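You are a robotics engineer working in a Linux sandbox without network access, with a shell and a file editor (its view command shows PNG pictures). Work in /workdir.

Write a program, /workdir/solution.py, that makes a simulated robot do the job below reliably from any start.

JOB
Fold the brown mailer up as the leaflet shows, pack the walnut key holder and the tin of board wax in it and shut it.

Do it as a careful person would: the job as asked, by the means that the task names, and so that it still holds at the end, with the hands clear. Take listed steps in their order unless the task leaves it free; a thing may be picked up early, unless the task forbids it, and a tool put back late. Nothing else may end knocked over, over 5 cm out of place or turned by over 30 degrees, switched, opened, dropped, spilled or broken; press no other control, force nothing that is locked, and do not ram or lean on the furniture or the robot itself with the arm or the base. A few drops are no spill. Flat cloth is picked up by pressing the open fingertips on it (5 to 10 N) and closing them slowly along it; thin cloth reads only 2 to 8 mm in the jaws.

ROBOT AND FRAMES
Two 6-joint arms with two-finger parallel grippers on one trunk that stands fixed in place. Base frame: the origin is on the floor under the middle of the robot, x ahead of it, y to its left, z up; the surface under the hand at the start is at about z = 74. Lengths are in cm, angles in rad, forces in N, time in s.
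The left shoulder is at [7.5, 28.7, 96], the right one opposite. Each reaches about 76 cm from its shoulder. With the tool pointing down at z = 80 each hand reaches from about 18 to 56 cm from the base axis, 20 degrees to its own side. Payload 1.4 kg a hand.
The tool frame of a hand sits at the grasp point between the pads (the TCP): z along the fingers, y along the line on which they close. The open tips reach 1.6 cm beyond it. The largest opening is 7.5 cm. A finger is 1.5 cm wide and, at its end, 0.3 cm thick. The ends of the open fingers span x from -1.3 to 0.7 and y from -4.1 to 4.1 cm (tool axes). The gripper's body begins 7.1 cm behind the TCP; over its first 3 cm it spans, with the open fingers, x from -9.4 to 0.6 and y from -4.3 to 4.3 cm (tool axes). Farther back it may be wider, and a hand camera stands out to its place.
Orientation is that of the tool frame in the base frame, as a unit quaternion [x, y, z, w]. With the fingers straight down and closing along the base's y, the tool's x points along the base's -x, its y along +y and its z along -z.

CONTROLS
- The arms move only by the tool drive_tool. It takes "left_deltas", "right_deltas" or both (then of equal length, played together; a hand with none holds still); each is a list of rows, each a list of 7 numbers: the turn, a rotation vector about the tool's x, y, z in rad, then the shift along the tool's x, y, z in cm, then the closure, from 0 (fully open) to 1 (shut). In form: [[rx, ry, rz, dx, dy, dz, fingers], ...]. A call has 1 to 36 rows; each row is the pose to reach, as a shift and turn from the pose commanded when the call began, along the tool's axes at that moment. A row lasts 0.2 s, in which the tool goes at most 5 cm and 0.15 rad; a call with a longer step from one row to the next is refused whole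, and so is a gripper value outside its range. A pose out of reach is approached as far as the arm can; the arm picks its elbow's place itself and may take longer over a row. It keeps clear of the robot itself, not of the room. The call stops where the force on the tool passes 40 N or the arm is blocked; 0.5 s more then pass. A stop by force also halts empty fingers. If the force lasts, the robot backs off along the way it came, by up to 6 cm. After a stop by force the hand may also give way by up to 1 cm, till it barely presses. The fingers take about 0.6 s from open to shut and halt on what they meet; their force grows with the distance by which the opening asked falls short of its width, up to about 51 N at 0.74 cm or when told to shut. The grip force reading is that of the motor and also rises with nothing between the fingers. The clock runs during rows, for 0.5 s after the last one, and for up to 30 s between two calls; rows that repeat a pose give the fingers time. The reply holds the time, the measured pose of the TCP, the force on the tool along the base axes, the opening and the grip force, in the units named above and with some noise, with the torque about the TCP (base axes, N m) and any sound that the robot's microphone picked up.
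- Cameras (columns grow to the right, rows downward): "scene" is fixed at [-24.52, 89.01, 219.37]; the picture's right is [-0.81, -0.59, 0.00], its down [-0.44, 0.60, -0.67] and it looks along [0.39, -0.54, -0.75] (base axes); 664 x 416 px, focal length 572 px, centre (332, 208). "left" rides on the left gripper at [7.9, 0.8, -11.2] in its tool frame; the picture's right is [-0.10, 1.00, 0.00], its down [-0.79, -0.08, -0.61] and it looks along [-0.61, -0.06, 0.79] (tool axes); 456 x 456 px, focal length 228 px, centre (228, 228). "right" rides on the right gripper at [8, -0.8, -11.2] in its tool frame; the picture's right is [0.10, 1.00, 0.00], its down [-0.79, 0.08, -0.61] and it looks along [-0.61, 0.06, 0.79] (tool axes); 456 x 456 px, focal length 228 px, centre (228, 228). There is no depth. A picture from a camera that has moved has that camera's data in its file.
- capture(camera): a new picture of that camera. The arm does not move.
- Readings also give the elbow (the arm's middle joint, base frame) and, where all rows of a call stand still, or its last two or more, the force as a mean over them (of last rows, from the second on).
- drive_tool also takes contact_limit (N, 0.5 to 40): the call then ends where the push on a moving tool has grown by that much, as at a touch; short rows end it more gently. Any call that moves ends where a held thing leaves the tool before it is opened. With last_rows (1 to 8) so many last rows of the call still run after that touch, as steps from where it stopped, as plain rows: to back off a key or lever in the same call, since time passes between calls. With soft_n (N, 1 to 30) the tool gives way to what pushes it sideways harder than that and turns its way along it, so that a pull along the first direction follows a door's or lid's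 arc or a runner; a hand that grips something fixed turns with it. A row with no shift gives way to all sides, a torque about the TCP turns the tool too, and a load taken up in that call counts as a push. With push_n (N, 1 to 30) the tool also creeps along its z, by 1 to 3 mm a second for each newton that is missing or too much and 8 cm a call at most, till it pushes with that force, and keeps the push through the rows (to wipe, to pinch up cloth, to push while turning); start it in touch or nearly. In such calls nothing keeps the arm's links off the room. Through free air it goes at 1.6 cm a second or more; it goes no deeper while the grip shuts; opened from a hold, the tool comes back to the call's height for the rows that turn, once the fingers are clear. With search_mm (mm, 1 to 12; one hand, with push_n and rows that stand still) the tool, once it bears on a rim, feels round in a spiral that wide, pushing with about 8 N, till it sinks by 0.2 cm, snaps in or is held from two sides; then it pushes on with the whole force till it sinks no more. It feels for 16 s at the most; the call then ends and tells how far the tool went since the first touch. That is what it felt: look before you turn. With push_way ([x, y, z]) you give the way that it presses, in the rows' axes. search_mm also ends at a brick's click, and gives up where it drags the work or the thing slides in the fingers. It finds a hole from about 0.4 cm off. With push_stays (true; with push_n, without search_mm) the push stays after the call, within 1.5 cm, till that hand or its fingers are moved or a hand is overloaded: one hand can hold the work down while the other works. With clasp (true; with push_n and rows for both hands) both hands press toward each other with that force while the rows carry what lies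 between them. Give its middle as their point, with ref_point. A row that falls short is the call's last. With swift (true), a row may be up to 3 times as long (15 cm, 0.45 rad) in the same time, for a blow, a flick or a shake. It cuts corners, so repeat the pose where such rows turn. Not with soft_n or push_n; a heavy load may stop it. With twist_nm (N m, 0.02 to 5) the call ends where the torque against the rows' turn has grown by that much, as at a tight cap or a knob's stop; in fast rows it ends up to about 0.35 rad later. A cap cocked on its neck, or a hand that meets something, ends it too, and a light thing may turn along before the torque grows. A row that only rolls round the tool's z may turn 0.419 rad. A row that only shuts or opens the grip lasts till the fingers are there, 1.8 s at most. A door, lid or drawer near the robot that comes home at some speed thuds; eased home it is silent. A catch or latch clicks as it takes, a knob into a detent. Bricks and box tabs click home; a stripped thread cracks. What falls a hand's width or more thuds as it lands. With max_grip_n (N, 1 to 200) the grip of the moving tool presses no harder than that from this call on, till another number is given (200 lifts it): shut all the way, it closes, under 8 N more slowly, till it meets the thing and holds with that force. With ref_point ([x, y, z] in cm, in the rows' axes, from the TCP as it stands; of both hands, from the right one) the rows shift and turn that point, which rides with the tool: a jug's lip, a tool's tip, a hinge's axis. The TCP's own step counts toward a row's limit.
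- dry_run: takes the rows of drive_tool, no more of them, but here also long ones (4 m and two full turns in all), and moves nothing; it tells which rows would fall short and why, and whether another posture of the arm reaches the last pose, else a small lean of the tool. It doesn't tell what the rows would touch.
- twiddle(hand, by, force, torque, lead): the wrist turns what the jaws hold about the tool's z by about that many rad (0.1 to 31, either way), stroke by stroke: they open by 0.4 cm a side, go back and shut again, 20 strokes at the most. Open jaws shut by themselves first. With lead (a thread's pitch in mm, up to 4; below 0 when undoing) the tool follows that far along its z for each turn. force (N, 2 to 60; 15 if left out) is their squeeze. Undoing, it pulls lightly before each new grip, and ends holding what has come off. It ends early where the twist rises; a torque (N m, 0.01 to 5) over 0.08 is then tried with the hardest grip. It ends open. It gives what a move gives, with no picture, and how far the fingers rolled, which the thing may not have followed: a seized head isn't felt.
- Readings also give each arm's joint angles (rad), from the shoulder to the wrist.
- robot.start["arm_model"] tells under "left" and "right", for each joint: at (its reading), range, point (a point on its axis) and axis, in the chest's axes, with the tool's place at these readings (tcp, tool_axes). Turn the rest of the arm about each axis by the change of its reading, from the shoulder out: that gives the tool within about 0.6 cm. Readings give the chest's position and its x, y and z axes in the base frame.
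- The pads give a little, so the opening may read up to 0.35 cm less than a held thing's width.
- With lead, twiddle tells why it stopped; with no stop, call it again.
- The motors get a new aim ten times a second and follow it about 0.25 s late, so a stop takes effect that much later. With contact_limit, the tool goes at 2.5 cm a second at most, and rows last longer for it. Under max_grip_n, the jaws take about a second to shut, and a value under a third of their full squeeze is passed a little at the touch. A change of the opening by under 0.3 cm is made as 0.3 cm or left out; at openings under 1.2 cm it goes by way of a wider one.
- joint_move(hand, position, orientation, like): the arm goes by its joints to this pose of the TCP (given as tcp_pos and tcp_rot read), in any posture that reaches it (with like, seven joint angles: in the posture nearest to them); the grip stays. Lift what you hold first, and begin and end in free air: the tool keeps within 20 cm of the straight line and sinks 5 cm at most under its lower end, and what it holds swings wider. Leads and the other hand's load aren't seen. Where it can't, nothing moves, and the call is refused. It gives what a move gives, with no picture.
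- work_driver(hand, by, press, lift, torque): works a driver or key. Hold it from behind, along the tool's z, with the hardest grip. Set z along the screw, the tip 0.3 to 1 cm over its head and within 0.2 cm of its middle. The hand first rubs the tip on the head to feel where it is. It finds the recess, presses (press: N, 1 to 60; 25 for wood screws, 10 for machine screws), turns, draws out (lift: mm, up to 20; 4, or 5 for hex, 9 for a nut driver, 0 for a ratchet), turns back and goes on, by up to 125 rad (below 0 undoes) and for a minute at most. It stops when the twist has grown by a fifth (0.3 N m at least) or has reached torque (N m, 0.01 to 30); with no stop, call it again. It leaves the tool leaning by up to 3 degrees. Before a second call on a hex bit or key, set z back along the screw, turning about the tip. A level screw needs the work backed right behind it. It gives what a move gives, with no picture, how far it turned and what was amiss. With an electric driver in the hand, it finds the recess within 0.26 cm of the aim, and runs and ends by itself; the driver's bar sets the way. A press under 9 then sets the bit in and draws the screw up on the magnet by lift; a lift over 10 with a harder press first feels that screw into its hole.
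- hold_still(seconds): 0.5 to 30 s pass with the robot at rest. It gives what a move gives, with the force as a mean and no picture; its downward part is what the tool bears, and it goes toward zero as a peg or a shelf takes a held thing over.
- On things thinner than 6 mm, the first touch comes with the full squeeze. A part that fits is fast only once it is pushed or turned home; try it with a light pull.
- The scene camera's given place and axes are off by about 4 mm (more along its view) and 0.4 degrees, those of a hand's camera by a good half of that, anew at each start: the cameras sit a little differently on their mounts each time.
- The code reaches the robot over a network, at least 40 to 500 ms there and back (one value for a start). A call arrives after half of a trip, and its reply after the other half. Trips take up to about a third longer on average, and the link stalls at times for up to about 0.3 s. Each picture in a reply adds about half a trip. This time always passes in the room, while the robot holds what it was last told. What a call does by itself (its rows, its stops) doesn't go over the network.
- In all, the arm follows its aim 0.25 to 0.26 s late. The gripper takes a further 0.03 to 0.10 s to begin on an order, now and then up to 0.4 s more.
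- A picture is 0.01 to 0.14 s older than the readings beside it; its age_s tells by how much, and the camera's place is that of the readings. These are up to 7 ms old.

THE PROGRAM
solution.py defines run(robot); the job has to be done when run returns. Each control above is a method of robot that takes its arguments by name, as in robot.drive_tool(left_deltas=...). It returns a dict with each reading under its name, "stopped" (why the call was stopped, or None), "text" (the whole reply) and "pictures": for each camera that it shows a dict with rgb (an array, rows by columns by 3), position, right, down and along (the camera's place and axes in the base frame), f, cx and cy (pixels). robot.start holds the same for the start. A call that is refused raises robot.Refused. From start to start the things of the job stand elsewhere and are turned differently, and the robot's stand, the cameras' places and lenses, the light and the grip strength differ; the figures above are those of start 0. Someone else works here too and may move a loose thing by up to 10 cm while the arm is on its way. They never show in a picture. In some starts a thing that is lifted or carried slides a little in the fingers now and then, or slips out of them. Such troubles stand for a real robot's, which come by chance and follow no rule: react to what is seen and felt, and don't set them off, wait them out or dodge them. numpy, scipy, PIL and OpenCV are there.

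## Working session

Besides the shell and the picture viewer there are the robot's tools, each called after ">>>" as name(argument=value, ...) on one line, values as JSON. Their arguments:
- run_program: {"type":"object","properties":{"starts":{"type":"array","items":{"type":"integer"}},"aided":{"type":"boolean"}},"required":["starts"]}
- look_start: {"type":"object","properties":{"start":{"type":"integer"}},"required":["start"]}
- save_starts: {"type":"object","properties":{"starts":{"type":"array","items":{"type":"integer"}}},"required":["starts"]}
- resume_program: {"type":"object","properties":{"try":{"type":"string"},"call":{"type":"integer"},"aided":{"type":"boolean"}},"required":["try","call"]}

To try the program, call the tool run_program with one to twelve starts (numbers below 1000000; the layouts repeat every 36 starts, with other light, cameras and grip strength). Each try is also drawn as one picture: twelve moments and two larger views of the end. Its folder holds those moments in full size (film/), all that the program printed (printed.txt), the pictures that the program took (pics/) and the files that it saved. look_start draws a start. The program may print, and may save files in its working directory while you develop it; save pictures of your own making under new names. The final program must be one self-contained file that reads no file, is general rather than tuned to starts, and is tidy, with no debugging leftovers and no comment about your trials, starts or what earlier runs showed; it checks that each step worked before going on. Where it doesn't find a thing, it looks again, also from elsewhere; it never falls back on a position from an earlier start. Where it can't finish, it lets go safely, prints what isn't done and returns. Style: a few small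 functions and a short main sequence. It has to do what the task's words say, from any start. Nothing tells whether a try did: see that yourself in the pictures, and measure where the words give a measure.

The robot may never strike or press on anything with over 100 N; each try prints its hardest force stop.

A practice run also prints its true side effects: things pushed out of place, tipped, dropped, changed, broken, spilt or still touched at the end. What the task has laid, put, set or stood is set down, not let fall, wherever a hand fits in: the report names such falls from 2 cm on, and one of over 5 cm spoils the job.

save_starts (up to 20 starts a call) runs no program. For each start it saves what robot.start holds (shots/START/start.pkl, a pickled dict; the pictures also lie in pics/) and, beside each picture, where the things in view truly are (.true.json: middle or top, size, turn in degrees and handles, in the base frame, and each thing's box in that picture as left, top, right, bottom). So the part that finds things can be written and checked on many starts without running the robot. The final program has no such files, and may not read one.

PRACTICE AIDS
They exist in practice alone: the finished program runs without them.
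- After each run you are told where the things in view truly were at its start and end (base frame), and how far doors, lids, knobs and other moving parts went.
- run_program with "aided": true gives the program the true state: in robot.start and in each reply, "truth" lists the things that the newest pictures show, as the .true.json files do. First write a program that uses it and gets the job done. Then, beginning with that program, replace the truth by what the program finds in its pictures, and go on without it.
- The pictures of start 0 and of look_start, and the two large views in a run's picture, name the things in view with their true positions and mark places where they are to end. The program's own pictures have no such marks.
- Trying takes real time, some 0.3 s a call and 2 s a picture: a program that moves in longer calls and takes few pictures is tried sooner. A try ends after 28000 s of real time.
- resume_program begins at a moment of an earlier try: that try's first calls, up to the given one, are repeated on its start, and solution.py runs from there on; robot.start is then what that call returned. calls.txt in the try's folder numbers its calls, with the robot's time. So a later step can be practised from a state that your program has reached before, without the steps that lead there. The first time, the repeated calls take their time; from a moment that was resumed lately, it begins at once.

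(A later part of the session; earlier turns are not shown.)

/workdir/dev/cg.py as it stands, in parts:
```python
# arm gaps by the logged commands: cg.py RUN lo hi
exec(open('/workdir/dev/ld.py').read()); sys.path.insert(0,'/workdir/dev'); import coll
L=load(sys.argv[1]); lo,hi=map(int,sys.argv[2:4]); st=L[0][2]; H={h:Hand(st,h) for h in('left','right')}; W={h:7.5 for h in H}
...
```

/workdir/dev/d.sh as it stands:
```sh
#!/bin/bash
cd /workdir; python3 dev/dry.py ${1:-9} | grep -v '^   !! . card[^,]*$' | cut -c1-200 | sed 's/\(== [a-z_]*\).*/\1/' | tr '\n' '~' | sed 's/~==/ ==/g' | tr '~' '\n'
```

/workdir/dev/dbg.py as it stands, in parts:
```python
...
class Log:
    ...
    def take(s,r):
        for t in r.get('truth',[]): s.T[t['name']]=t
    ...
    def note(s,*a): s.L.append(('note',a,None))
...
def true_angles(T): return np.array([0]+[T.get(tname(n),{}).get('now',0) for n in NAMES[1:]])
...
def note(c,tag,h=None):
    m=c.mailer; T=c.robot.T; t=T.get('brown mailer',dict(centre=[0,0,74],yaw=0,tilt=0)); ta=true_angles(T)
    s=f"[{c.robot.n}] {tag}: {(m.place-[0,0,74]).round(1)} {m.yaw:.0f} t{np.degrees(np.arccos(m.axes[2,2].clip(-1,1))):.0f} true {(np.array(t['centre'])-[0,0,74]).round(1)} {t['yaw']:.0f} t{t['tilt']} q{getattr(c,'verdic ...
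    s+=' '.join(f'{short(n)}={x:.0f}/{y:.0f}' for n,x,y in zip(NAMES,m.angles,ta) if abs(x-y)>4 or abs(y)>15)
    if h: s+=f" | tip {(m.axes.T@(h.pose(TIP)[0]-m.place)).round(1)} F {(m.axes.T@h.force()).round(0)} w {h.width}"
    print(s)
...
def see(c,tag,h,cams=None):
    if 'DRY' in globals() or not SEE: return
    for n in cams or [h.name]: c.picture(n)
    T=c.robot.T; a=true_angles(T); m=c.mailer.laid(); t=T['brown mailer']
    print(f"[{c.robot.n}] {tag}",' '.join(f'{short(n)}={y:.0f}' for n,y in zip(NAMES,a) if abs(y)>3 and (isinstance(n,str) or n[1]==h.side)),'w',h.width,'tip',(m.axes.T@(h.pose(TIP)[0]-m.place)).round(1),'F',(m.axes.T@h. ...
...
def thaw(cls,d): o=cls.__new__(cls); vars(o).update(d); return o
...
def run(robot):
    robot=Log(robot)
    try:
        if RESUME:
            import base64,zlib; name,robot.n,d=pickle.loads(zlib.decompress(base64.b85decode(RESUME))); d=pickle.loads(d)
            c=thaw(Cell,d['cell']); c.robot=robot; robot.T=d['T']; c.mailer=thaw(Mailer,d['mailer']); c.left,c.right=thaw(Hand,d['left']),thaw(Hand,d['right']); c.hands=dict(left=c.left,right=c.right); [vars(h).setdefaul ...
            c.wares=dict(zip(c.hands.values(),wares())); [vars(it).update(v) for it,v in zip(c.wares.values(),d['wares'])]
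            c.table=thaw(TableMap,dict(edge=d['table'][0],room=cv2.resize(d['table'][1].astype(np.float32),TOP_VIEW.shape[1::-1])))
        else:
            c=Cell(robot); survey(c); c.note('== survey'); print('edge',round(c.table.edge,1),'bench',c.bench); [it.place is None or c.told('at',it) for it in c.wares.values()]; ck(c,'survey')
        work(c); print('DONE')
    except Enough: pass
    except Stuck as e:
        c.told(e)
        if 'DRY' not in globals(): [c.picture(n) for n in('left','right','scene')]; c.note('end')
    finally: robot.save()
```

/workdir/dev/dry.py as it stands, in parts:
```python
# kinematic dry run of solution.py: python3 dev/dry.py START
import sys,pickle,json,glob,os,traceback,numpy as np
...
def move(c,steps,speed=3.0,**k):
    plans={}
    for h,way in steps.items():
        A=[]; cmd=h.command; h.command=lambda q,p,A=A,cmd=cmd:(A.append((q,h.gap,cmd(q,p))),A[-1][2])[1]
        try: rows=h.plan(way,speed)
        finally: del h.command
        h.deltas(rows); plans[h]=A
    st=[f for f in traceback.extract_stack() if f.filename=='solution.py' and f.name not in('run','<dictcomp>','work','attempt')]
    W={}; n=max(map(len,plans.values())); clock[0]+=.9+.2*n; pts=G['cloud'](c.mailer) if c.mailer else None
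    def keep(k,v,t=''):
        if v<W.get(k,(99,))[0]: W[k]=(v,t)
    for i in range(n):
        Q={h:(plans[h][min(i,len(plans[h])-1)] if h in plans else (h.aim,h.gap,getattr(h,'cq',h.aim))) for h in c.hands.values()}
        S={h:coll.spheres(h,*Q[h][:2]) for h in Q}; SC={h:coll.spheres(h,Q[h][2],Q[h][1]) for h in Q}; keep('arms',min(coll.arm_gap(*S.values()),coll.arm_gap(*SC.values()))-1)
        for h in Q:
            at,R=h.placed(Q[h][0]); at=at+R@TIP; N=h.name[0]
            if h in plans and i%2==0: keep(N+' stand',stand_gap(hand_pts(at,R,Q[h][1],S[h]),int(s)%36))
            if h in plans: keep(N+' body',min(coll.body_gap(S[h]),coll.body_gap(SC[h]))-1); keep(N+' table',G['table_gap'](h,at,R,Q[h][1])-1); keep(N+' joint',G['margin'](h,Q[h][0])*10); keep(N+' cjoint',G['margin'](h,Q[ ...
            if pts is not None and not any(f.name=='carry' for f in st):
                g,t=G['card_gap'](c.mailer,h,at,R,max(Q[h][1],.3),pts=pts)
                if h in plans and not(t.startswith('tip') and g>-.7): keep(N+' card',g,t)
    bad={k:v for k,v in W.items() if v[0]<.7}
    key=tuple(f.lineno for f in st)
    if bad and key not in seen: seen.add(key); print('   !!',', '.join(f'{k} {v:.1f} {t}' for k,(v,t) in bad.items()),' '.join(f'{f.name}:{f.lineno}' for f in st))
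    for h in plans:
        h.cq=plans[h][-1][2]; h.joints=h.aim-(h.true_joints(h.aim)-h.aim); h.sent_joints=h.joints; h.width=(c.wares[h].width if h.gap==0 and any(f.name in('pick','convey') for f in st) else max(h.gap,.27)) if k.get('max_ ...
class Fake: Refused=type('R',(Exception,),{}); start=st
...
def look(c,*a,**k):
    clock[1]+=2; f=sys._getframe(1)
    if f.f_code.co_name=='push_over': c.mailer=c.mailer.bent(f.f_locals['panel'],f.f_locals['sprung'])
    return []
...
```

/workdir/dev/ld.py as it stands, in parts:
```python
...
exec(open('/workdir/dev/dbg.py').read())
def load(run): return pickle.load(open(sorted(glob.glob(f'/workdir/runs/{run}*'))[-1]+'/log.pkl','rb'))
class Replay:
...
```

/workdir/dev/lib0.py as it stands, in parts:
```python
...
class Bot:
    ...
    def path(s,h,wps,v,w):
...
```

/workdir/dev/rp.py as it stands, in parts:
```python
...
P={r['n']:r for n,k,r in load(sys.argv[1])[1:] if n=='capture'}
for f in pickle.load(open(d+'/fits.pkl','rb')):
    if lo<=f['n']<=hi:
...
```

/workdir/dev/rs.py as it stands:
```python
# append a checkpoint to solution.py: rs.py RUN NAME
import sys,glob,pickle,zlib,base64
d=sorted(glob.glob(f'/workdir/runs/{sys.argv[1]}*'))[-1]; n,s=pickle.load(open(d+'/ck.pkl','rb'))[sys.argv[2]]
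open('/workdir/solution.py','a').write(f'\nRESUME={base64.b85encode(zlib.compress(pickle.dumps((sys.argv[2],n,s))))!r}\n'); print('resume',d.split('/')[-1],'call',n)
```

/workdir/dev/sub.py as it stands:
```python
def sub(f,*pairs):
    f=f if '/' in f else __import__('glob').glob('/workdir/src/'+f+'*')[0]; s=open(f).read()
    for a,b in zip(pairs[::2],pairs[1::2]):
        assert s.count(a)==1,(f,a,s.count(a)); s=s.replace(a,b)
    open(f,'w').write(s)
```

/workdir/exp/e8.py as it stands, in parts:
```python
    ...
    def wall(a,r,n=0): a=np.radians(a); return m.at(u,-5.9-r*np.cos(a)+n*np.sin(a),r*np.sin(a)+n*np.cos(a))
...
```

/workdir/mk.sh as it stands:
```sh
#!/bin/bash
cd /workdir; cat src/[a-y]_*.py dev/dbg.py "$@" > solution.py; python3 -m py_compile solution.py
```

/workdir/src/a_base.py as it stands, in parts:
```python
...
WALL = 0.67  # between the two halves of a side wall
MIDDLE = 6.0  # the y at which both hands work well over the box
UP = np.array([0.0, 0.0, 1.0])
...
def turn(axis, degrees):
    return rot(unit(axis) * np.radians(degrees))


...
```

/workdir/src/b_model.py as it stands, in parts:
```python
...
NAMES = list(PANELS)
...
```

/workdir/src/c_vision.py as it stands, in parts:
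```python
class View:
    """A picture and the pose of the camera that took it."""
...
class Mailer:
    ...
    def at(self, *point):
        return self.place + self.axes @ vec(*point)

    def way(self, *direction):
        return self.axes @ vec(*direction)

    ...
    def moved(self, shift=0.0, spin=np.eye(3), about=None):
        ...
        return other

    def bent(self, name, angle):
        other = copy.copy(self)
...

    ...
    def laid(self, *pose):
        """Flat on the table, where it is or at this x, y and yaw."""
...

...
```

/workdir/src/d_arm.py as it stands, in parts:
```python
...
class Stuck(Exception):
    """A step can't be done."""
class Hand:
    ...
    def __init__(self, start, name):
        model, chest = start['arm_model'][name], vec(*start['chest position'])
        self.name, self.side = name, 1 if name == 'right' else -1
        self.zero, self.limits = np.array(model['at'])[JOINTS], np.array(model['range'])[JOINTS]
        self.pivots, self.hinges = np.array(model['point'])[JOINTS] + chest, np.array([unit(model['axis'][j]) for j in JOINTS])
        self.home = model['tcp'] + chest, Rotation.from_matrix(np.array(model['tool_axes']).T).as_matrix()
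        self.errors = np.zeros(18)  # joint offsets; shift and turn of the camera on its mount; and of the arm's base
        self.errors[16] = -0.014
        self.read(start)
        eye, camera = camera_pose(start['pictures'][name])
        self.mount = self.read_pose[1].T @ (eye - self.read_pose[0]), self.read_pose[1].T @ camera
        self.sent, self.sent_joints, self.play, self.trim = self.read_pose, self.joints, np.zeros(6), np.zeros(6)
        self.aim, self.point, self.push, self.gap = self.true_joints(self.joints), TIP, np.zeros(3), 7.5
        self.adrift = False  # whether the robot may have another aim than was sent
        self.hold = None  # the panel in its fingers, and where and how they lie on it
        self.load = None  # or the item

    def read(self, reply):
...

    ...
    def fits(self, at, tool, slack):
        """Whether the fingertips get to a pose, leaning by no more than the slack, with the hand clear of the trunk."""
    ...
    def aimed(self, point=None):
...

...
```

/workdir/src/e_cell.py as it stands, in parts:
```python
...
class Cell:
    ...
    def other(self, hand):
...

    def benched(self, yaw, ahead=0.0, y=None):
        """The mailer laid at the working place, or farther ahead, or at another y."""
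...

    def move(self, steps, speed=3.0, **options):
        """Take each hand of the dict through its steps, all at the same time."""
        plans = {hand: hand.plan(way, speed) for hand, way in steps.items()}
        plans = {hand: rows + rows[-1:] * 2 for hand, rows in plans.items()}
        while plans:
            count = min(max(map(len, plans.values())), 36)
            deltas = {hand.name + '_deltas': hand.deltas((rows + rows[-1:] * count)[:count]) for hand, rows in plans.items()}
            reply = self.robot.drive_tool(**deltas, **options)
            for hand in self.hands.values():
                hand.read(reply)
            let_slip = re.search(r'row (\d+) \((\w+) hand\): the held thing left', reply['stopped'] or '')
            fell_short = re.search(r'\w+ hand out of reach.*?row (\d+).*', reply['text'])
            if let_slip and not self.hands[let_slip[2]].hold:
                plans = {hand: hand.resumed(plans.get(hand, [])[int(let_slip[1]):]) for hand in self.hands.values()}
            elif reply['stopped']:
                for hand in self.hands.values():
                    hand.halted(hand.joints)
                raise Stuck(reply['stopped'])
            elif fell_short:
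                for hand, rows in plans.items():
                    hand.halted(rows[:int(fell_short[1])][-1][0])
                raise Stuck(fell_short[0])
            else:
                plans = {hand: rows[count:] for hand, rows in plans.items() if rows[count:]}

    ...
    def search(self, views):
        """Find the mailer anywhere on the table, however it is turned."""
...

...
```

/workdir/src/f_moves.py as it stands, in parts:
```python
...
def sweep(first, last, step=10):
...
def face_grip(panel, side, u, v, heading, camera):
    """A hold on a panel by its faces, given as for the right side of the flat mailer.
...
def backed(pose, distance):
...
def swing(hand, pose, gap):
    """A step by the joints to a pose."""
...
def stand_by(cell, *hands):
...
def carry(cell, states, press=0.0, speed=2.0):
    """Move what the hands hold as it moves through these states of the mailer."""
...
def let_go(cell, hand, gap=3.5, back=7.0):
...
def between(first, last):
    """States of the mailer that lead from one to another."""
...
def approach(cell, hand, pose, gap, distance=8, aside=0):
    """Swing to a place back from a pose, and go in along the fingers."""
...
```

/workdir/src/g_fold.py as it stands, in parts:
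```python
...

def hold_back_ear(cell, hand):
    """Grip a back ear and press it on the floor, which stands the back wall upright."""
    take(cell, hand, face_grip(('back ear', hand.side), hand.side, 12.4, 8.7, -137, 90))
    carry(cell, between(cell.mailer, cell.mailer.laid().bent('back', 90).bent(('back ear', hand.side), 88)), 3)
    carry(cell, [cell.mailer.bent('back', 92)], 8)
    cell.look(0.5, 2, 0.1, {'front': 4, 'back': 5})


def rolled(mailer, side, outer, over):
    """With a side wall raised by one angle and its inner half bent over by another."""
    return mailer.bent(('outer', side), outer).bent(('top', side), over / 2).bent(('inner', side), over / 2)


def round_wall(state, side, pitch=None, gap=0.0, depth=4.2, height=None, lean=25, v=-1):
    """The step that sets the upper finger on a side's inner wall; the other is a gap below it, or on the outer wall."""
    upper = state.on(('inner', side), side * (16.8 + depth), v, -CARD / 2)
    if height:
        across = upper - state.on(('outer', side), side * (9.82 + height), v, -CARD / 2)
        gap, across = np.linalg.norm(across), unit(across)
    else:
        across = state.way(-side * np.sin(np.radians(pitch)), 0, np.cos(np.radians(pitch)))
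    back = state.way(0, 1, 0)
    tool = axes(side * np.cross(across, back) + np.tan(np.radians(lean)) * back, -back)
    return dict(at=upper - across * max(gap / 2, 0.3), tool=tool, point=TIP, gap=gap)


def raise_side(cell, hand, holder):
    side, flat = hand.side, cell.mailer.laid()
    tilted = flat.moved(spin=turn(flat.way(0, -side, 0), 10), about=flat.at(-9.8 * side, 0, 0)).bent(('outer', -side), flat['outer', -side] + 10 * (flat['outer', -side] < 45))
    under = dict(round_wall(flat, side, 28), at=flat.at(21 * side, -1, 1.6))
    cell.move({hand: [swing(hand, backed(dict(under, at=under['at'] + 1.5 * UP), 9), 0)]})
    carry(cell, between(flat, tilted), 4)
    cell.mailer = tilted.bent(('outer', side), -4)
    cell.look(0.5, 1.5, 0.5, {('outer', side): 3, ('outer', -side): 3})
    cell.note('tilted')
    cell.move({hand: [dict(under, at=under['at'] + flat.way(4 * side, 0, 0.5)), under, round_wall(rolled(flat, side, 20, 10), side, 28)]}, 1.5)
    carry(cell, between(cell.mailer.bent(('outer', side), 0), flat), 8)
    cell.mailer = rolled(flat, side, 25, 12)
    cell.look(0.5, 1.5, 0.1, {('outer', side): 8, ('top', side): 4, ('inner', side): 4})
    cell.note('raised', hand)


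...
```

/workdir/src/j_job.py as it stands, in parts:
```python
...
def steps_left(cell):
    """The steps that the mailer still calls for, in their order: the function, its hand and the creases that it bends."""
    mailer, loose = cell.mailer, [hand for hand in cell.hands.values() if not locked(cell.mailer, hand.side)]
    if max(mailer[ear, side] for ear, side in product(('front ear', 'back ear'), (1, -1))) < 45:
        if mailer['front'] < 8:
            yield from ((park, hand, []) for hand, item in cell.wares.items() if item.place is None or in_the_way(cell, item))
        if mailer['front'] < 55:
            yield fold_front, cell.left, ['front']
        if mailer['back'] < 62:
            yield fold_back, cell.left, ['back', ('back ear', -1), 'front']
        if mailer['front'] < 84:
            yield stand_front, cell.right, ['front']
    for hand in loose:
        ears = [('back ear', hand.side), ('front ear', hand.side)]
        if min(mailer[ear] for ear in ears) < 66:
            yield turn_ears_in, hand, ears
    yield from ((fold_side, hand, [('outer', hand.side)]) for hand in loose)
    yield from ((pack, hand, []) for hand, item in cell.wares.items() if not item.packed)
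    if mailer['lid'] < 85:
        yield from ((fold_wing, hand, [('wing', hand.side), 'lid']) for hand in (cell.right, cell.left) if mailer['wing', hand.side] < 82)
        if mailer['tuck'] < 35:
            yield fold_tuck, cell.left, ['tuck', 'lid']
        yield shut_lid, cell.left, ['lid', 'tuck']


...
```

View /workdir/view/a.png

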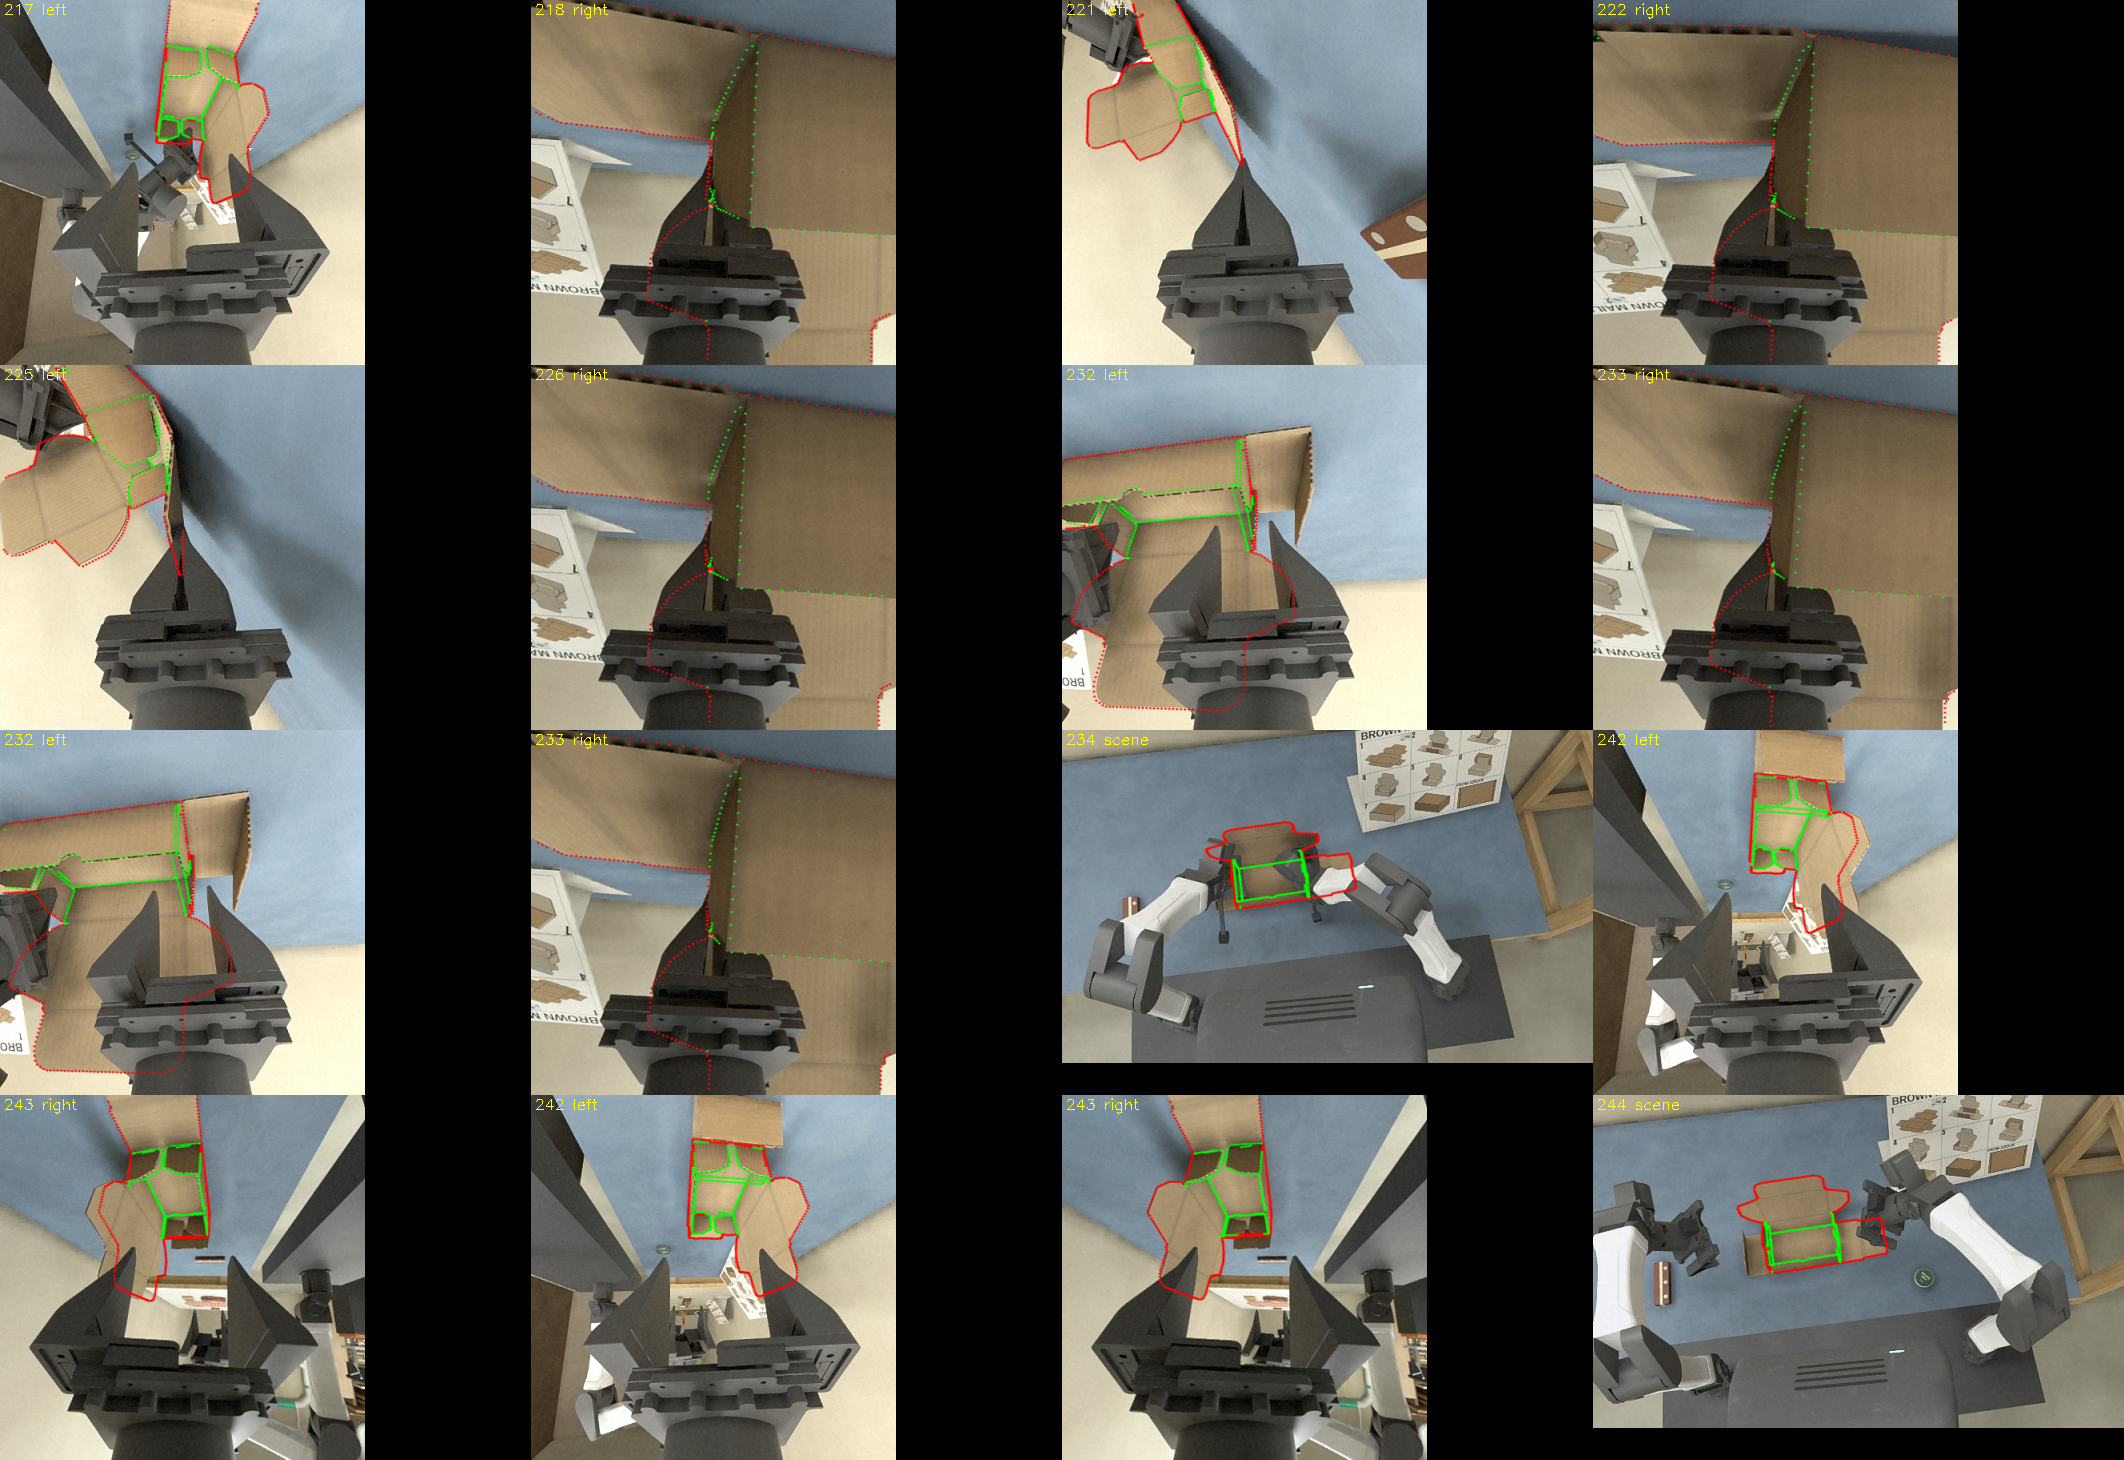

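```bash
cd /workdir && cat > exp/g3.py <<'E'
SEE=True
def roll_side(cell, hand):
    side, flat = hand.side, cell.mailer.laid()
    for a in sweep(20, 80):
        cell.move({hand:[dict(round_wall(rolled(flat, side, a, 0.55 * a), side, 27, np.interp(a, (35, 65), (0, 7.3))),rows=2)]},1.5)
        cell.see(f'a{a:.0f}',hand,('left','right'))
    raise Enough
E
./mk.sh exp/g3.py; python3 dev/rs.py 069_start4 turn_ears_in_r
```

```text
resume 069_start4 call 207
```

>>> resume_program(try="069_start4", call=207, aided=true)

```text
start 4: the program ran to its end; ended at 460 s after 38 calls; force stops 0; side effects: order box right back ear is still touched; order box left inner is still touched; picture: runs/070_start4/film.png
truly, at the start (base frame, cm): brown mailer middle [39.7, 12.4, 74.1], turned -84.0 degrees; walnut key holder middle [53.1, 37.9, 74.9], turned -33.0 degrees; brown mailer inside top [40.1, 12.4, 74.3], turned -84.0 degrees; tin of board wax middle [27.1, -22.9, 74.9], turned -139.0 degrees; brown mailer right front ear middle [32.2, -0.6, 74.1], turned to -0.0 degrees (shut 90.0, open 0.0); brown mailer right wall top middle [41.5, -4.0, 74.1], turned to 0.0 degrees (shut 90.0, open 0.0); brown mailer right outer wall middle [41.1, -0.5, 74.1], turned to -0.0 degrees (shut 90.0, open 0.0); brown mailer right inner wall middle [41.9, -7.4, 74.1], turned to 0.0 degrees (shut 90.0, open 0.0); brown mailer front wall middle [30.7, 11.4, 74.1], turned to 0.0 degrees (shut 90.0, open 0.0); brown mailer right back ear middle [49.9, 1.3, 74.1], turned to 0.0 degrees (shut 90.0, open 0.0); brown mailer left inner wall middle [37.4, 32.2, 74.1], turned to 0.0 degrees (shut 90.0, open 0.0); brown mailer left front ear middle [29.5, 23.4,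 74.1], turned to -0.0 degrees (shut 90.0, open 0.0); brown mailer back wall middle [48.7, 13.4, 74.1], turned to -0.0 degrees (shut 90.0, open 0.0); brown mailer left wall top middle [37.8, 28.8, 74.1], turned to 0.0 degrees (shut 90.0, open 0.0); brown mailer left outer wall middle [38.2, 25.3, 74.1], turned to -0.0 degrees (shut 90.0, open 0.0); brown mailer right lid wing middle [58.8, 3.4, 74.1], turned to 0.0 degrees (shut 90.0, open 0.0)
truly, at the end (base frame, cm): brown mailer middle [40.5, 8.5, 74.1], turned -88.0 degrees; brown mailer inside top [40.9, 8.5, 74.3], turned -88.0 degrees; brown mailer right back ear middle [44.0, -0.8, 77.1], turned to 91.1 degrees (shut 90.0, open 0.0); brown mailer left inner wall middle [40.0, 21.8, 77.7], turned to 8.1 degrees (shut 90.0, open 0.0); brown mailer right front ear middle [37.3, -1.3, 77.3], turned to 85.5 degrees (shut 90.0, open 0.0); brown mailer right outer wall middle [40.9, -4.5, 74.2], turned to 0.7 degrees (shut 90.0, open 0.0); brown mailer left front ear middle [36.7, 18.1, 77.3], turned to 85.9 degrees (shut 90.0, open 0.0); brown mailer left back ear middle [43.4, 18.6, 77.1], turned to 79.1 degrees (shut 90.0, open 0.0); brown mailer left wall top middle [39.9, 24.3, 75.4], turned to 122.5 degrees (shut 90.0, open 0.0); brown mailer left outer wall middle [40.0, 21.5, 74.6], turned to 8.9 degrees (shut 90.0, open 0.0); brown mailer left lid wing middle [46.0, 19.8, 86.3], turned to -1.3 degrees (shut 90.0, open 0.0); brown mailer right wall top middle [41.0, -7.9, 74.2], turned to 0.0 degrees (shut 90.0, open 0.0); brown mailer right lid wing middle [46.6, -2.3, 86.3], turned to 0.0 degrees (shut 90.0, open 0.0); brown mailer back wall middle [46.3, 8.7, 77.3], turned to 90.8 degrees (shut 90.0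, open 0.0); brown mailer right inner wall middle [41.1, -11.4, 74.3], turned to -0.0 degrees (shut 90.0, open 0.0); brown mailer front wall middle [34.4, 8.3, 77.3], turned to 86.3 degrees (shut 90.0, open 0.0)
truly, parts that move: brown mailer right front ear turns from 90 (shut) to 0 (open) degrees: -0 at the start, -43.5 to 162.7 on the way, 85.5 at the end; brown mailer right wall top turns from 90 (shut) to 0 (open) degrees: 0 at the start, 0 to 0 on the way, 0 at the end; brown mailer right outer wall turns from 90 (shut) to 0 (open) degrees: -0 at the start, -0 to 9 on the way, 0.7 at the end; brown mailer right inner wall turns from 90 (shut) to 0 (open) degrees: 0 at the start, 0 to 0 on the way, -0 at the end; brown mailer front wall turns from 90 (shut) to 0 (open) degrees: 0 at the start, 0 to 88.1 on the way, 86.3 at the end; brown mailer right back ear turns from 90 (shut) to 0 (open) degrees: 0 at the start, -10.2 to 157.7 on the way, 91.1 at the end; brown mailer left inner wall turns from 90 (shut) to 0 (open) degrees: 0 at the start, 0 to 13.3 on the way, 8.1 at the end; brown mailer left front ear turns from 90 (shut) to 0 (open) degrees: -0 at the start, -0 to 86.1 on the way, 85.9 at the end
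[223] tilted: [40.5  8.6  1.7] -91 t9 true [40.9  8.9  1.7] -91 t9 q[149  19] front=87/86 back=91/92 Rfe=85/86 Rbe=88/87 Lfe=86/86 Lbe=80/79
[227] raised: [40.4  8.8  0.3] -91 t1 true [40.9  9.   0.3] -91 t1 q[99 10] front=87/86 back=91/91 Rfe=85/86 Rbe=88/88 Lfe=86/86 Lbe=80/79 | tip [-20.4  -1.3   3.5] F [ 2.  1. -0.] w 0.0
[230] a30 front=86 back=91 Lfe=86 Lbe=79 Lo=13 Lt=24 Li=13 w 0.0 tip [-19.3  -1.3   5.4] F [2. 1. 1.] [40.9, 9.0, 74.3] -91.0
[233] a40 front=86 back=90 Lfe=86 Lbe=81 Lo=16 Lt=45 Li=12 w 1.19 tip [-18.1  -1.1   6.8] F [3. 1. 0.] [40.9, 9.0, 74.3] -91.0
[236] a50 front=86 back=91 Lfe=86 Lbe=80 Lo=12 Lt=51 Li=8 w 3.7 tip [-16.6  -0.9   7.4] F [ 3.  1. -0.] [40.9, 8.9, 74.2] -91.0
[239] a60 front=86 back=91 Lfe=86 Lbe=80 Lo=12 Lt=57 Li=9 w 6.11 tip [-15.2  -0.7   7.2] F [ 4.  1. -1.] [40.8, 8.8, 74.2] -90.0
[242] a70 front=86 back=91 Lfe=86 Lbe=80 Lo=11 Lt=77 Li=8 w 7.32 tip [-13.7  -0.4   6.9] F [ 5.  2. -1.] [40.5, 8.6, 74.1] -88.0
[245] a80 front=86 back=91 Lfe=86 Lbe=79 Lo=9 Lt=122 Li=8 w 7.31 tip [-11.1  -0.5   6.9] F [ 4.  1. -1.] [40.5, 8.5, 74.1] -88.0
```

```bash
cd /workdir && cat > dev/lock.py <<'E'
# support of side-wall states in logged fits where the model says locked
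exec(open('/workdir/dev/ld.py').read()); import os
for d in sys.argv[1:]:
    d=sorted(glob.glob(f'/workdir/runs/{d}*'))[-1]
    P={r['n']:r for n,k,r in pickle.load(open(d+'/log.pkl','rb'))[1:] if n=='capture'}; done={1:0,-1:0}; last=None
    for f in pickle.load(open(d+'/fits.pkl','rb')):
        m=thaw(Mailer,f['after']); ta=true_angles(f['T'])
        for s in(1,-1):
            if m['inner',s]+m['top',s]>150 and done[s]<3 and last!=(f['n'],s):
                done[s]+=1; last=(f['n'],s); V=[]
                for n,cam,eye,ax in f['views']: v=View(P[n]['pictures'][cam]); v.eye,v.axes=eye,ax; V.append(v)
                sup=lambda g:sum(map(g.support,V)); base=sup(m)
                R=sorted([(round(sup(rolled(m,s,o,i))-base),o,i) for o in range(0,91,5) for i in range(0,181,15)],reverse=True)
                R2=[r for r in R if r[1]<75 or r[2]<150]
                print(d[-11:],f['n'],s,len(V),'true',[round(ta[NAMES.index((p,s))]) for p in('outer','top','inner')],'best',R[0],'unlocked',R2[:2])
E
grep -l 'Li=9\|Li=8\|Ri=8' runs/*/printed.txt | cut -d/ -f2 | tr '\n' ' '; python3 dev/lock.py 069 $(grep -l '== .*side' runs/0[45]*/printed.txt | cut -d/ -f2| tail -6)
```

```text
051_start9 054_start9 055_start9 056_start9 057_start9 058_start9 059_start9 060_start9 061_start9 062_start9 063_start9 064_start9 069_start4 070_start4 /069_start4 233 -1 2 true [12, 11, 7] best (90, 0, 105) unlocked [(90, 0, 105), (66, 15, 90)]
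/069_start4 234 -1 3 true [0, 11, 7] best (101, 0, 105) unlocked [(101, 0, 105), (96, 10, 90)]
/069_start4 243 -1 2 true [0, 91, 7] best (104, 5, 90) unlocked [(104, 5, 90), (95, 0, 105)]
/069_start4 272 1 2 true [51, 37, 66] best (55, 45, 120) unlocked [(55, 45, 120), (48, 50, 120)]
/069_start4 273 1 3 true [51, 37, 66] best (90, 50, 105) unlocked [(90, 50, 105), (85, 45, 120)]
/069_start4 282 1 2 true [49, 37, 67] best (30, 50, 105) unlocked [(30, 50, 105), (23, 45, 105)]
```

```bash
cd /workdir && for d in runs/04[0-9]* runs/05[0-4]*; do echo -n "$(basename $d):$(grep -o '== [a-z_0-9]*' $d/printed.txt | cut -c4- | tr '\n' ',') "; done; echo; python3 dev/lock.py 046 047 048 049 050 051 2>&1 | tail -24
```

```text
040_start9: 041_start9: 042_start9:begin,pinch, 043_start9:begin,slide,pinch, 044_start9:probe, 045_start9:scoop,front,hold, 046_start9:probe, 047_start9:take_back_ear,back, 048_start9:back,stand_front,ears_r, 049_start9: 050_start9:back,stand_front,ears_r, 051_start9:stand_front,ears_r,swap,ears_l,raise_l,roll_l, 052_start9: 053_start9:stand_front,swap,ears_l,swap2,ears_r,swap3,raise_l, 054_start9:roll_l, 
/051_start9 202 -1 2 true [51, 16, 65] best (72, 45, 90) unlocked [(72, 45, 90), (57, 50, 90)]
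/051_start9 203 -1 3 true [51, 16, 65] best (116, 45, 90) unlocked [(116, 45, 90), (102, 50, 90)]
```

```bash
cd /workdir && python3 dev/lock.py 054 055 056 057 058 2>&1 | tail -24
```

```text
/054_start9 213 -1 2 true [51, 50, 45] best (64, 50, 120) unlocked [(64, 50, 120), (57, 55, 90)]
/054_start9 214 -1 3 true [51, 50, 45] best (40, 50, 120) unlocked [(40, 50, 120), (33, 55, 90)]
/058_start9 219 -1 2 true [90, 72, 107] best (9, 90, 165) unlocked [(3, 90, 135), (1, 90, 120)]
```

```bash
cd /workdir && cat > /tmp/a.py <<'E'
import pickle,glob,re,os
for d in sorted(glob.glob('runs/0[5-7]*')):
    if not os.path.exists(d+'/log.pkl'): continue
    for n,k,r in pickle.load(open(d+'/log.pkl','rb'))[1:]:
        if isinstance(r,dict):
            for l in r['text'].split('\n'):
                if re.search('sound|hear|click|thud|micro',l.lower()): print(d[5:],r.get('n'),n,l[:120],[kk for kk in r if 'ound' in kk or 'hear' in kk])
E
python3 /tmp/a.py | tail; grep -h 'shut\|pressed\|== ' runs/05[5-9]*/printed.txt runs/06[0-4]*/printed.txt | cut -c1-210 | head -14
```

```text
058_start9 223 drive_tool heard: click, click ['heard']
060_start9 254 drive_tool heard: click, click ['heard']
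198 shut 80 [89, 97, 64] w 1.84 tip [-8.51  1.12  4.23] F [ 0.69  1.39 -9.16] [43.1, 2.0, 74.5] -89.0
[206] == roll_l: [42.6  2.6  0.3] -88 t0 true [43.1  1.9  0.2] -88 t0 q[131   7] front=88/86 back=92/91 Rfe=77/77 Rbe=88/88 Lfe=76/84 Lbe=83/95 Lo=16/91 Lt=10/57 Li=8/40
204 shut [90, 68, 112] w 0.88 tip [-9.11 -1.38  0.36] F [-0.83  0.03  1.63] [42.8, 1.9, 74.1] -87.0
206 pressed [90, 69, 112] w 0.88 tip [-9.11 -1.24  0.4 ] F [-0.76 -0.09 -7.76] [42.8, 2.0, 74.1] -87.0
[208] == roll_l: [42.6  2.6  0.3] -88 t0 true [42.8  2.   0.2] -87 t0 q[131   7] front=88/83 back=92/91 Rfe=77/77 Rbe=88/89 Lfe=76/89 Lbe=83/89 Lo=16/88 Lt=10/63 Li=8/64
203 shut [90, 69, 111] w 0.85 tip [-9.08 -0.65  1.91] F [ 0.4   1.64 -4.28] [43.0, 1.9, 74.1] -88.0
211 pressed [90, 70, 110] w 0.95 tip [-8.98 -0.57  1.77] F [ -0.19   0.35 -15.94] [43.0, 1.9, 74.1] -88.0
[217] == roll_l: [42.6  2.6  0.3] -88 t0 true [43.   1.9  0.1] -88 t0 q[131   7] front=88/84 back=92/91 Rfe=77/77 Rbe=88/88 Lfe=76/90 Lbe=83/90 Lo=16/90 Lt=10/72 Li=8/107
[230] == seat_l: [42.6  2.3  0.3] -88 t0 true [42.8  2.3  0.1] -87 t0 q[201  24] front=88/88 back=92/91 Rfe=77/77 Rbe=88/88 Lfe=76/90 Lbe=83/90 Lo=90/90 Lt=90/94 Li=91/86
202 shut [90, 69, 13] w 0.85 tip [-9.37  1.79  1.58] F [-0.34  0.05  0.94] [43.3, 2.1, 74.1] -90.0
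206 pressed 8 [90, 80, 13] w 0.95 tip [-9.22  1.91  1.35] F [  0.88   4.88 -13.57] [43.3, 2.1, 74.1] -90.0
208 pressed 16 [90, 81, 13] w 0.95 tip [-9.17  1.95  1.33] F [  0.89   4.69 -21.27] [43.3, 2.1, 74.1] -90.0
[241] == swap4: [42.6  2.7  0.2] -87 t0 true [42.8  2.4  0.3] -87 t1 q[239  43] front=88/88 back=92/91 Rfe=77/77 Rbe=88/84 Lfe=76/90 Lbe=83/90 Lo=88/90 Lt=87/95 Li=91/86
[250] == raise_r: [42.6  2.7  0.6] -88 t3 true [42.8  2.6  0.7] -88 t3 q[364  30] front=87/88 back=91/91 Rfe=77/77 Rbe=87/84 Lfe=77/90 Lbe=83/90 Lo=88/90 Lt=88/95 Li=91/86
```

```bash
cd /workdir && python3 - <<'E'
exec(open('dev/sub.py').read())
s=open('src/g_fold.py').read()
a,b=s.index('def hold_back_ear'),s.index('def rolled')
s=s[:a]+s[b:]
a=s.index('def raise_side')
s=s[:a]+'''def hold_back_ear(cell, hand):
    """Grip a back ear, with the back wall leaning so that the other ear can't jam the rising side wall."""
    take(cell, hand, face_grip(('back ear', hand.side), hand.side, 12.4, 8.7, -137, 90))
    carry(cell, between(cell.mailer, cell.benched(-90).bent('back', 79).bent(('back ear', hand.side), 88)), 1)
    cell.look(0.5, 2, 0.1, {'front': 4, 'back': 5})


def hold_side(cell, hand):
    """Grip a finished side wall from above."""
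    panel, spot, facing = face_grip(('outer', hand.side), hand.side, 13, -1, 155, 90)
    take(cell, hand, (panel, spot + WALL / 2 * UP, facing))
    carry(cell, between(cell.mailer, cell.benched(-90)), 1)
    cell.look(0.5, 2, 0.1, {'back': 4})


def raise_side(cell, hand, press):
    """Tilt the mailer by the other hand, and bring the shut fingers under the side wall."""
    side, flat = hand.side, cell.mailer.laid()
    tilted = flat.moved(spin=turn(flat.way(0, -side, 0), 10), about=flat.at(-9.8 * side, 0, 0)).bent(('outer', -side), flat['outer', -side] + 10 * (flat['outer', -side] < 45))
    under = dict(round_wall(flat, side, 28), at=flat.at(21 * side, -1, 1.6))
    cell.move({hand: [swing(hand, backed(dict(under, at=under['at'] + 1.5 * UP), 9), 0)]})
    carry(cell, between(flat, tilted), press / 2)
    cell.mailer = tilted.bent(('outer', side), flat['outer', side] - 4)
    cell.look(0.5, 1.5, 0.5, {('outer', side): 3, ('outer', -side): 3, 'back': 3})
    cell.note('tilted')
    cell.move({hand: [dict(under, at=under['at'] + flat.way(4 * side, 0, 0.5)), under, round_wall(rolled(flat, side, 20, 10), side, 28)]}, 1.5)
    carry(cell, between(cell.mailer.bent(('outer', side), 0), flat), press)
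    cell.mailer = rolled(flat, side, 20, 12)
    cell.look(0.5, 1.5, 0.1, {('outer', side): 8, ('top', side): 4, ('inner', side): 4, 'back': 3})
    cell.note('raised', hand)


def stand_side(cell, hand):
    """Swing a side wall up, opening the fingers on the way so that the lower one comes behind its outer half."""
    side, flat = hand.side, cell.mailer.laid()
    sprung = flat['outer', side] > 35
    steps = [dict(round_wall(rolled(flat, side, a, 0.55 * a), side, 27, np.interp(a, (35, 65), (0, 7.3))), rows=2) for a in sweep(55 if sprung else 20, 80)]
    if sprung:
        steps[0]['at'] -= UP
        approach(cell, hand, steps[0], 7.3, 6)
    cell.move({hand: steps}, 1.5)
    cell.see('stood', hand, ('left', 'right'))
    cell.mailer = rolled(flat, side, 80, 44)


def roll_side(cell, hand):
    """Roll a side wall's inner half over between the fingers, and squeeze it against the outer half."""
    side, flat = hand.side, cell.mailer.laid()
    rolling = [dict(round_wall(rolled(flat, side, 90, a), side, depth=np.interp(a, (55, 90, 150), (3.7, 3.9, 4.8)), height=np.interp(a, (55, 90, 150), (2.2, 2, 1.6))),
                    push=-np.interp(a, (40, 90), (0, 4)) * UP, rows=2) for a in sweep(45, 150)]
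    low = [dict(round_wall(flat, side, 89), at=flat.at((10.05 - max(gap, 1) / 2) * side, -1, 1.6), gap=gap, rows=4) for gap in (3, 0)]
    cell.move({hand: rolling + low}, 1.5)
    cell.see('shut', hand)
    cell.move({hand: [dict(rows=4), dict(push=-16 * UP, rows=4), dict(push=-16 * UP, rows=3)]}, 1.5, max_grip_n=3)
    cell.see('pressed', hand)
    cell.move({hand: [dict(rows=4)]}, max_grip_n=200)
    let_go(cell, hand, 4, 9)
    cell.mailer = rolled(cell.mailer, side, 90, 180)
    cell.look(0.5, 1.5, 0.1, {('outer', side): 35})
    cell.note('rolled', hand)
    if cell.mailer['outer', side] < 75:
        raise Stuck('the side wall has sprung back')


def seat_side(cell, hand):
    """Press on the top of a rolled wall till its tabs click home."""
    for v, most in ((-1, 22), (1.5, 28), (-2.5, 28)):
        if not hand.clicks:
            pose = dict(round_wall(cell.mailer.laid(), hand.side, 36), at=cell.mailer.laid().at(8 * hand.side, v, 6.3))
            cell.move({hand: [dict(at=hand.aimed()[0] + 3 * UP, gap=0), dict(pose, at=pose['at'] + 2 * UP)]})
            cell.move({hand: [dict(pose, push=-force * UP, rows=4) for force in (4, 12, most, most)]}, 1)
            cell.move({hand: [dict(rows=3), dict(at=pose['at'] + 3 * UP)]})
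    cell.move({hand: [dict(at=hand.aimed()[0] + 3 * UP)]})


def locked(cell, hand):
    return hand.clicks and cell.mailer['outer', hand.side] > 75


def fold_side(cell, hand):
    holder, hand.clicks = cell.other(hand), 0
    second = locked(cell, holder)
    (hold_side if second else hold_back_ear)(cell, holder)
    if cell.mailer['outer', hand.side] <= 35:
        raise_side(cell, hand, 8 if second else 1.5)
    stand_side(cell, hand)
    carry(cell, [cell.mailer if second else cell.mailer.bent('back', 91)], 8)
    roll_side(cell, hand)
    seat_side(cell, hand)
    if second:
        stand_by(cell, hand)
        carry(cell, between(cell.mailer, cell.benched(-90, y=MIDDLE)), 1)
'''
open('src/g_fold.py','w').write(s)
sub('j_','not locked(cell.mailer, hand.side)','not locked(cell, hand)',"yield from ((fold_side, hand, [('outer', hand.side)]) for hand in loose)","yield from ((fold_side, hand, [('outer', hand.side), ('inner', hand.side), 'back']) for hand in loose)")
sub('d_',"        self.hold = None  #","        self.clicks = 0  # heard while it moved\n        self.hold = None  #")
sub('e_','''                hand.read(reply)
            let_slip''','''                hand.read(reply)
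                hand.clicks += hand in steps and 'click' in str(reply.get('heard'))
            let_slip''')
sub('dev/dbg.py','[vars(h).setdefault("adrift",False) for h in c.hands.values()]','[vars(h).setdefault(k,0) for h in c.hands.values() for k in("adrift","clicks")]')
sub('dev/dry.py',"        h.cq=plans","        h.clicks+=any(f.name=='seat_side' for f in st); h.cq=plans")
E
echo 'SEE=True' > exp/g3.py; ./mk.sh exp/g3.py; dev/d.sh 4 | tail -8; python3 dev/rs.py 069_start4 turn_ears_in_r
```

```text
   !! l body 0.5  fold_front:1096 scoop_front:1047
   !! arms 0.1  fold_front:1097 unpin:1031 == fold_front_l == fold_back_l
   !! arms 0.2  stand_front:1159 push_over:966
   !! arms 0.2  stand_front:1159 push_over:968 == stand_front_r == turn_ears_in_l == turn_ears_in_r
   !! l table 0.5 , l card 0.7 fing:Li fold_side:1285 raise_side:1226 == fold_side_l
   !! r body -1.0  fold_side:1289 seat_side:1271 == fold_side_r == pack_l == pack_r == fold_wing_r == fold_wing_l == fold_tuck_l == shut_lid_l
DONE
dry time 597 s, 164 pictures
resume 069_start4 call 207
```

```bash
cd /workdir && sed -i 's/((-1, 22), (1.5, 28), (-2.5, 28))/((-0.5, 22), (1.5, 28), (-1, 28))/' src/g_fold.py; ./mk.sh exp/g3.py; dev/d.sh 4 | tail -4; python3 dev/rs.py 069_start4 turn_ears_in_r
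```

```text
   !! arms 0.2  stand_front:1159 push_over:968 == stand_front_r == turn_ears_in_l == turn_ears_in_r
   !! l table 0.5 , l card 0.7 fing:Li fold_side:1285 raise_side:1226 == fold_side_l == fold_side_r == pack_l == pack_r == fold_wing_r == fold_wing_l == fold_tuck_l == shut_lid_l
DONE
dry time 597 s, 164 pictures
resume 069_start4 call 207
```

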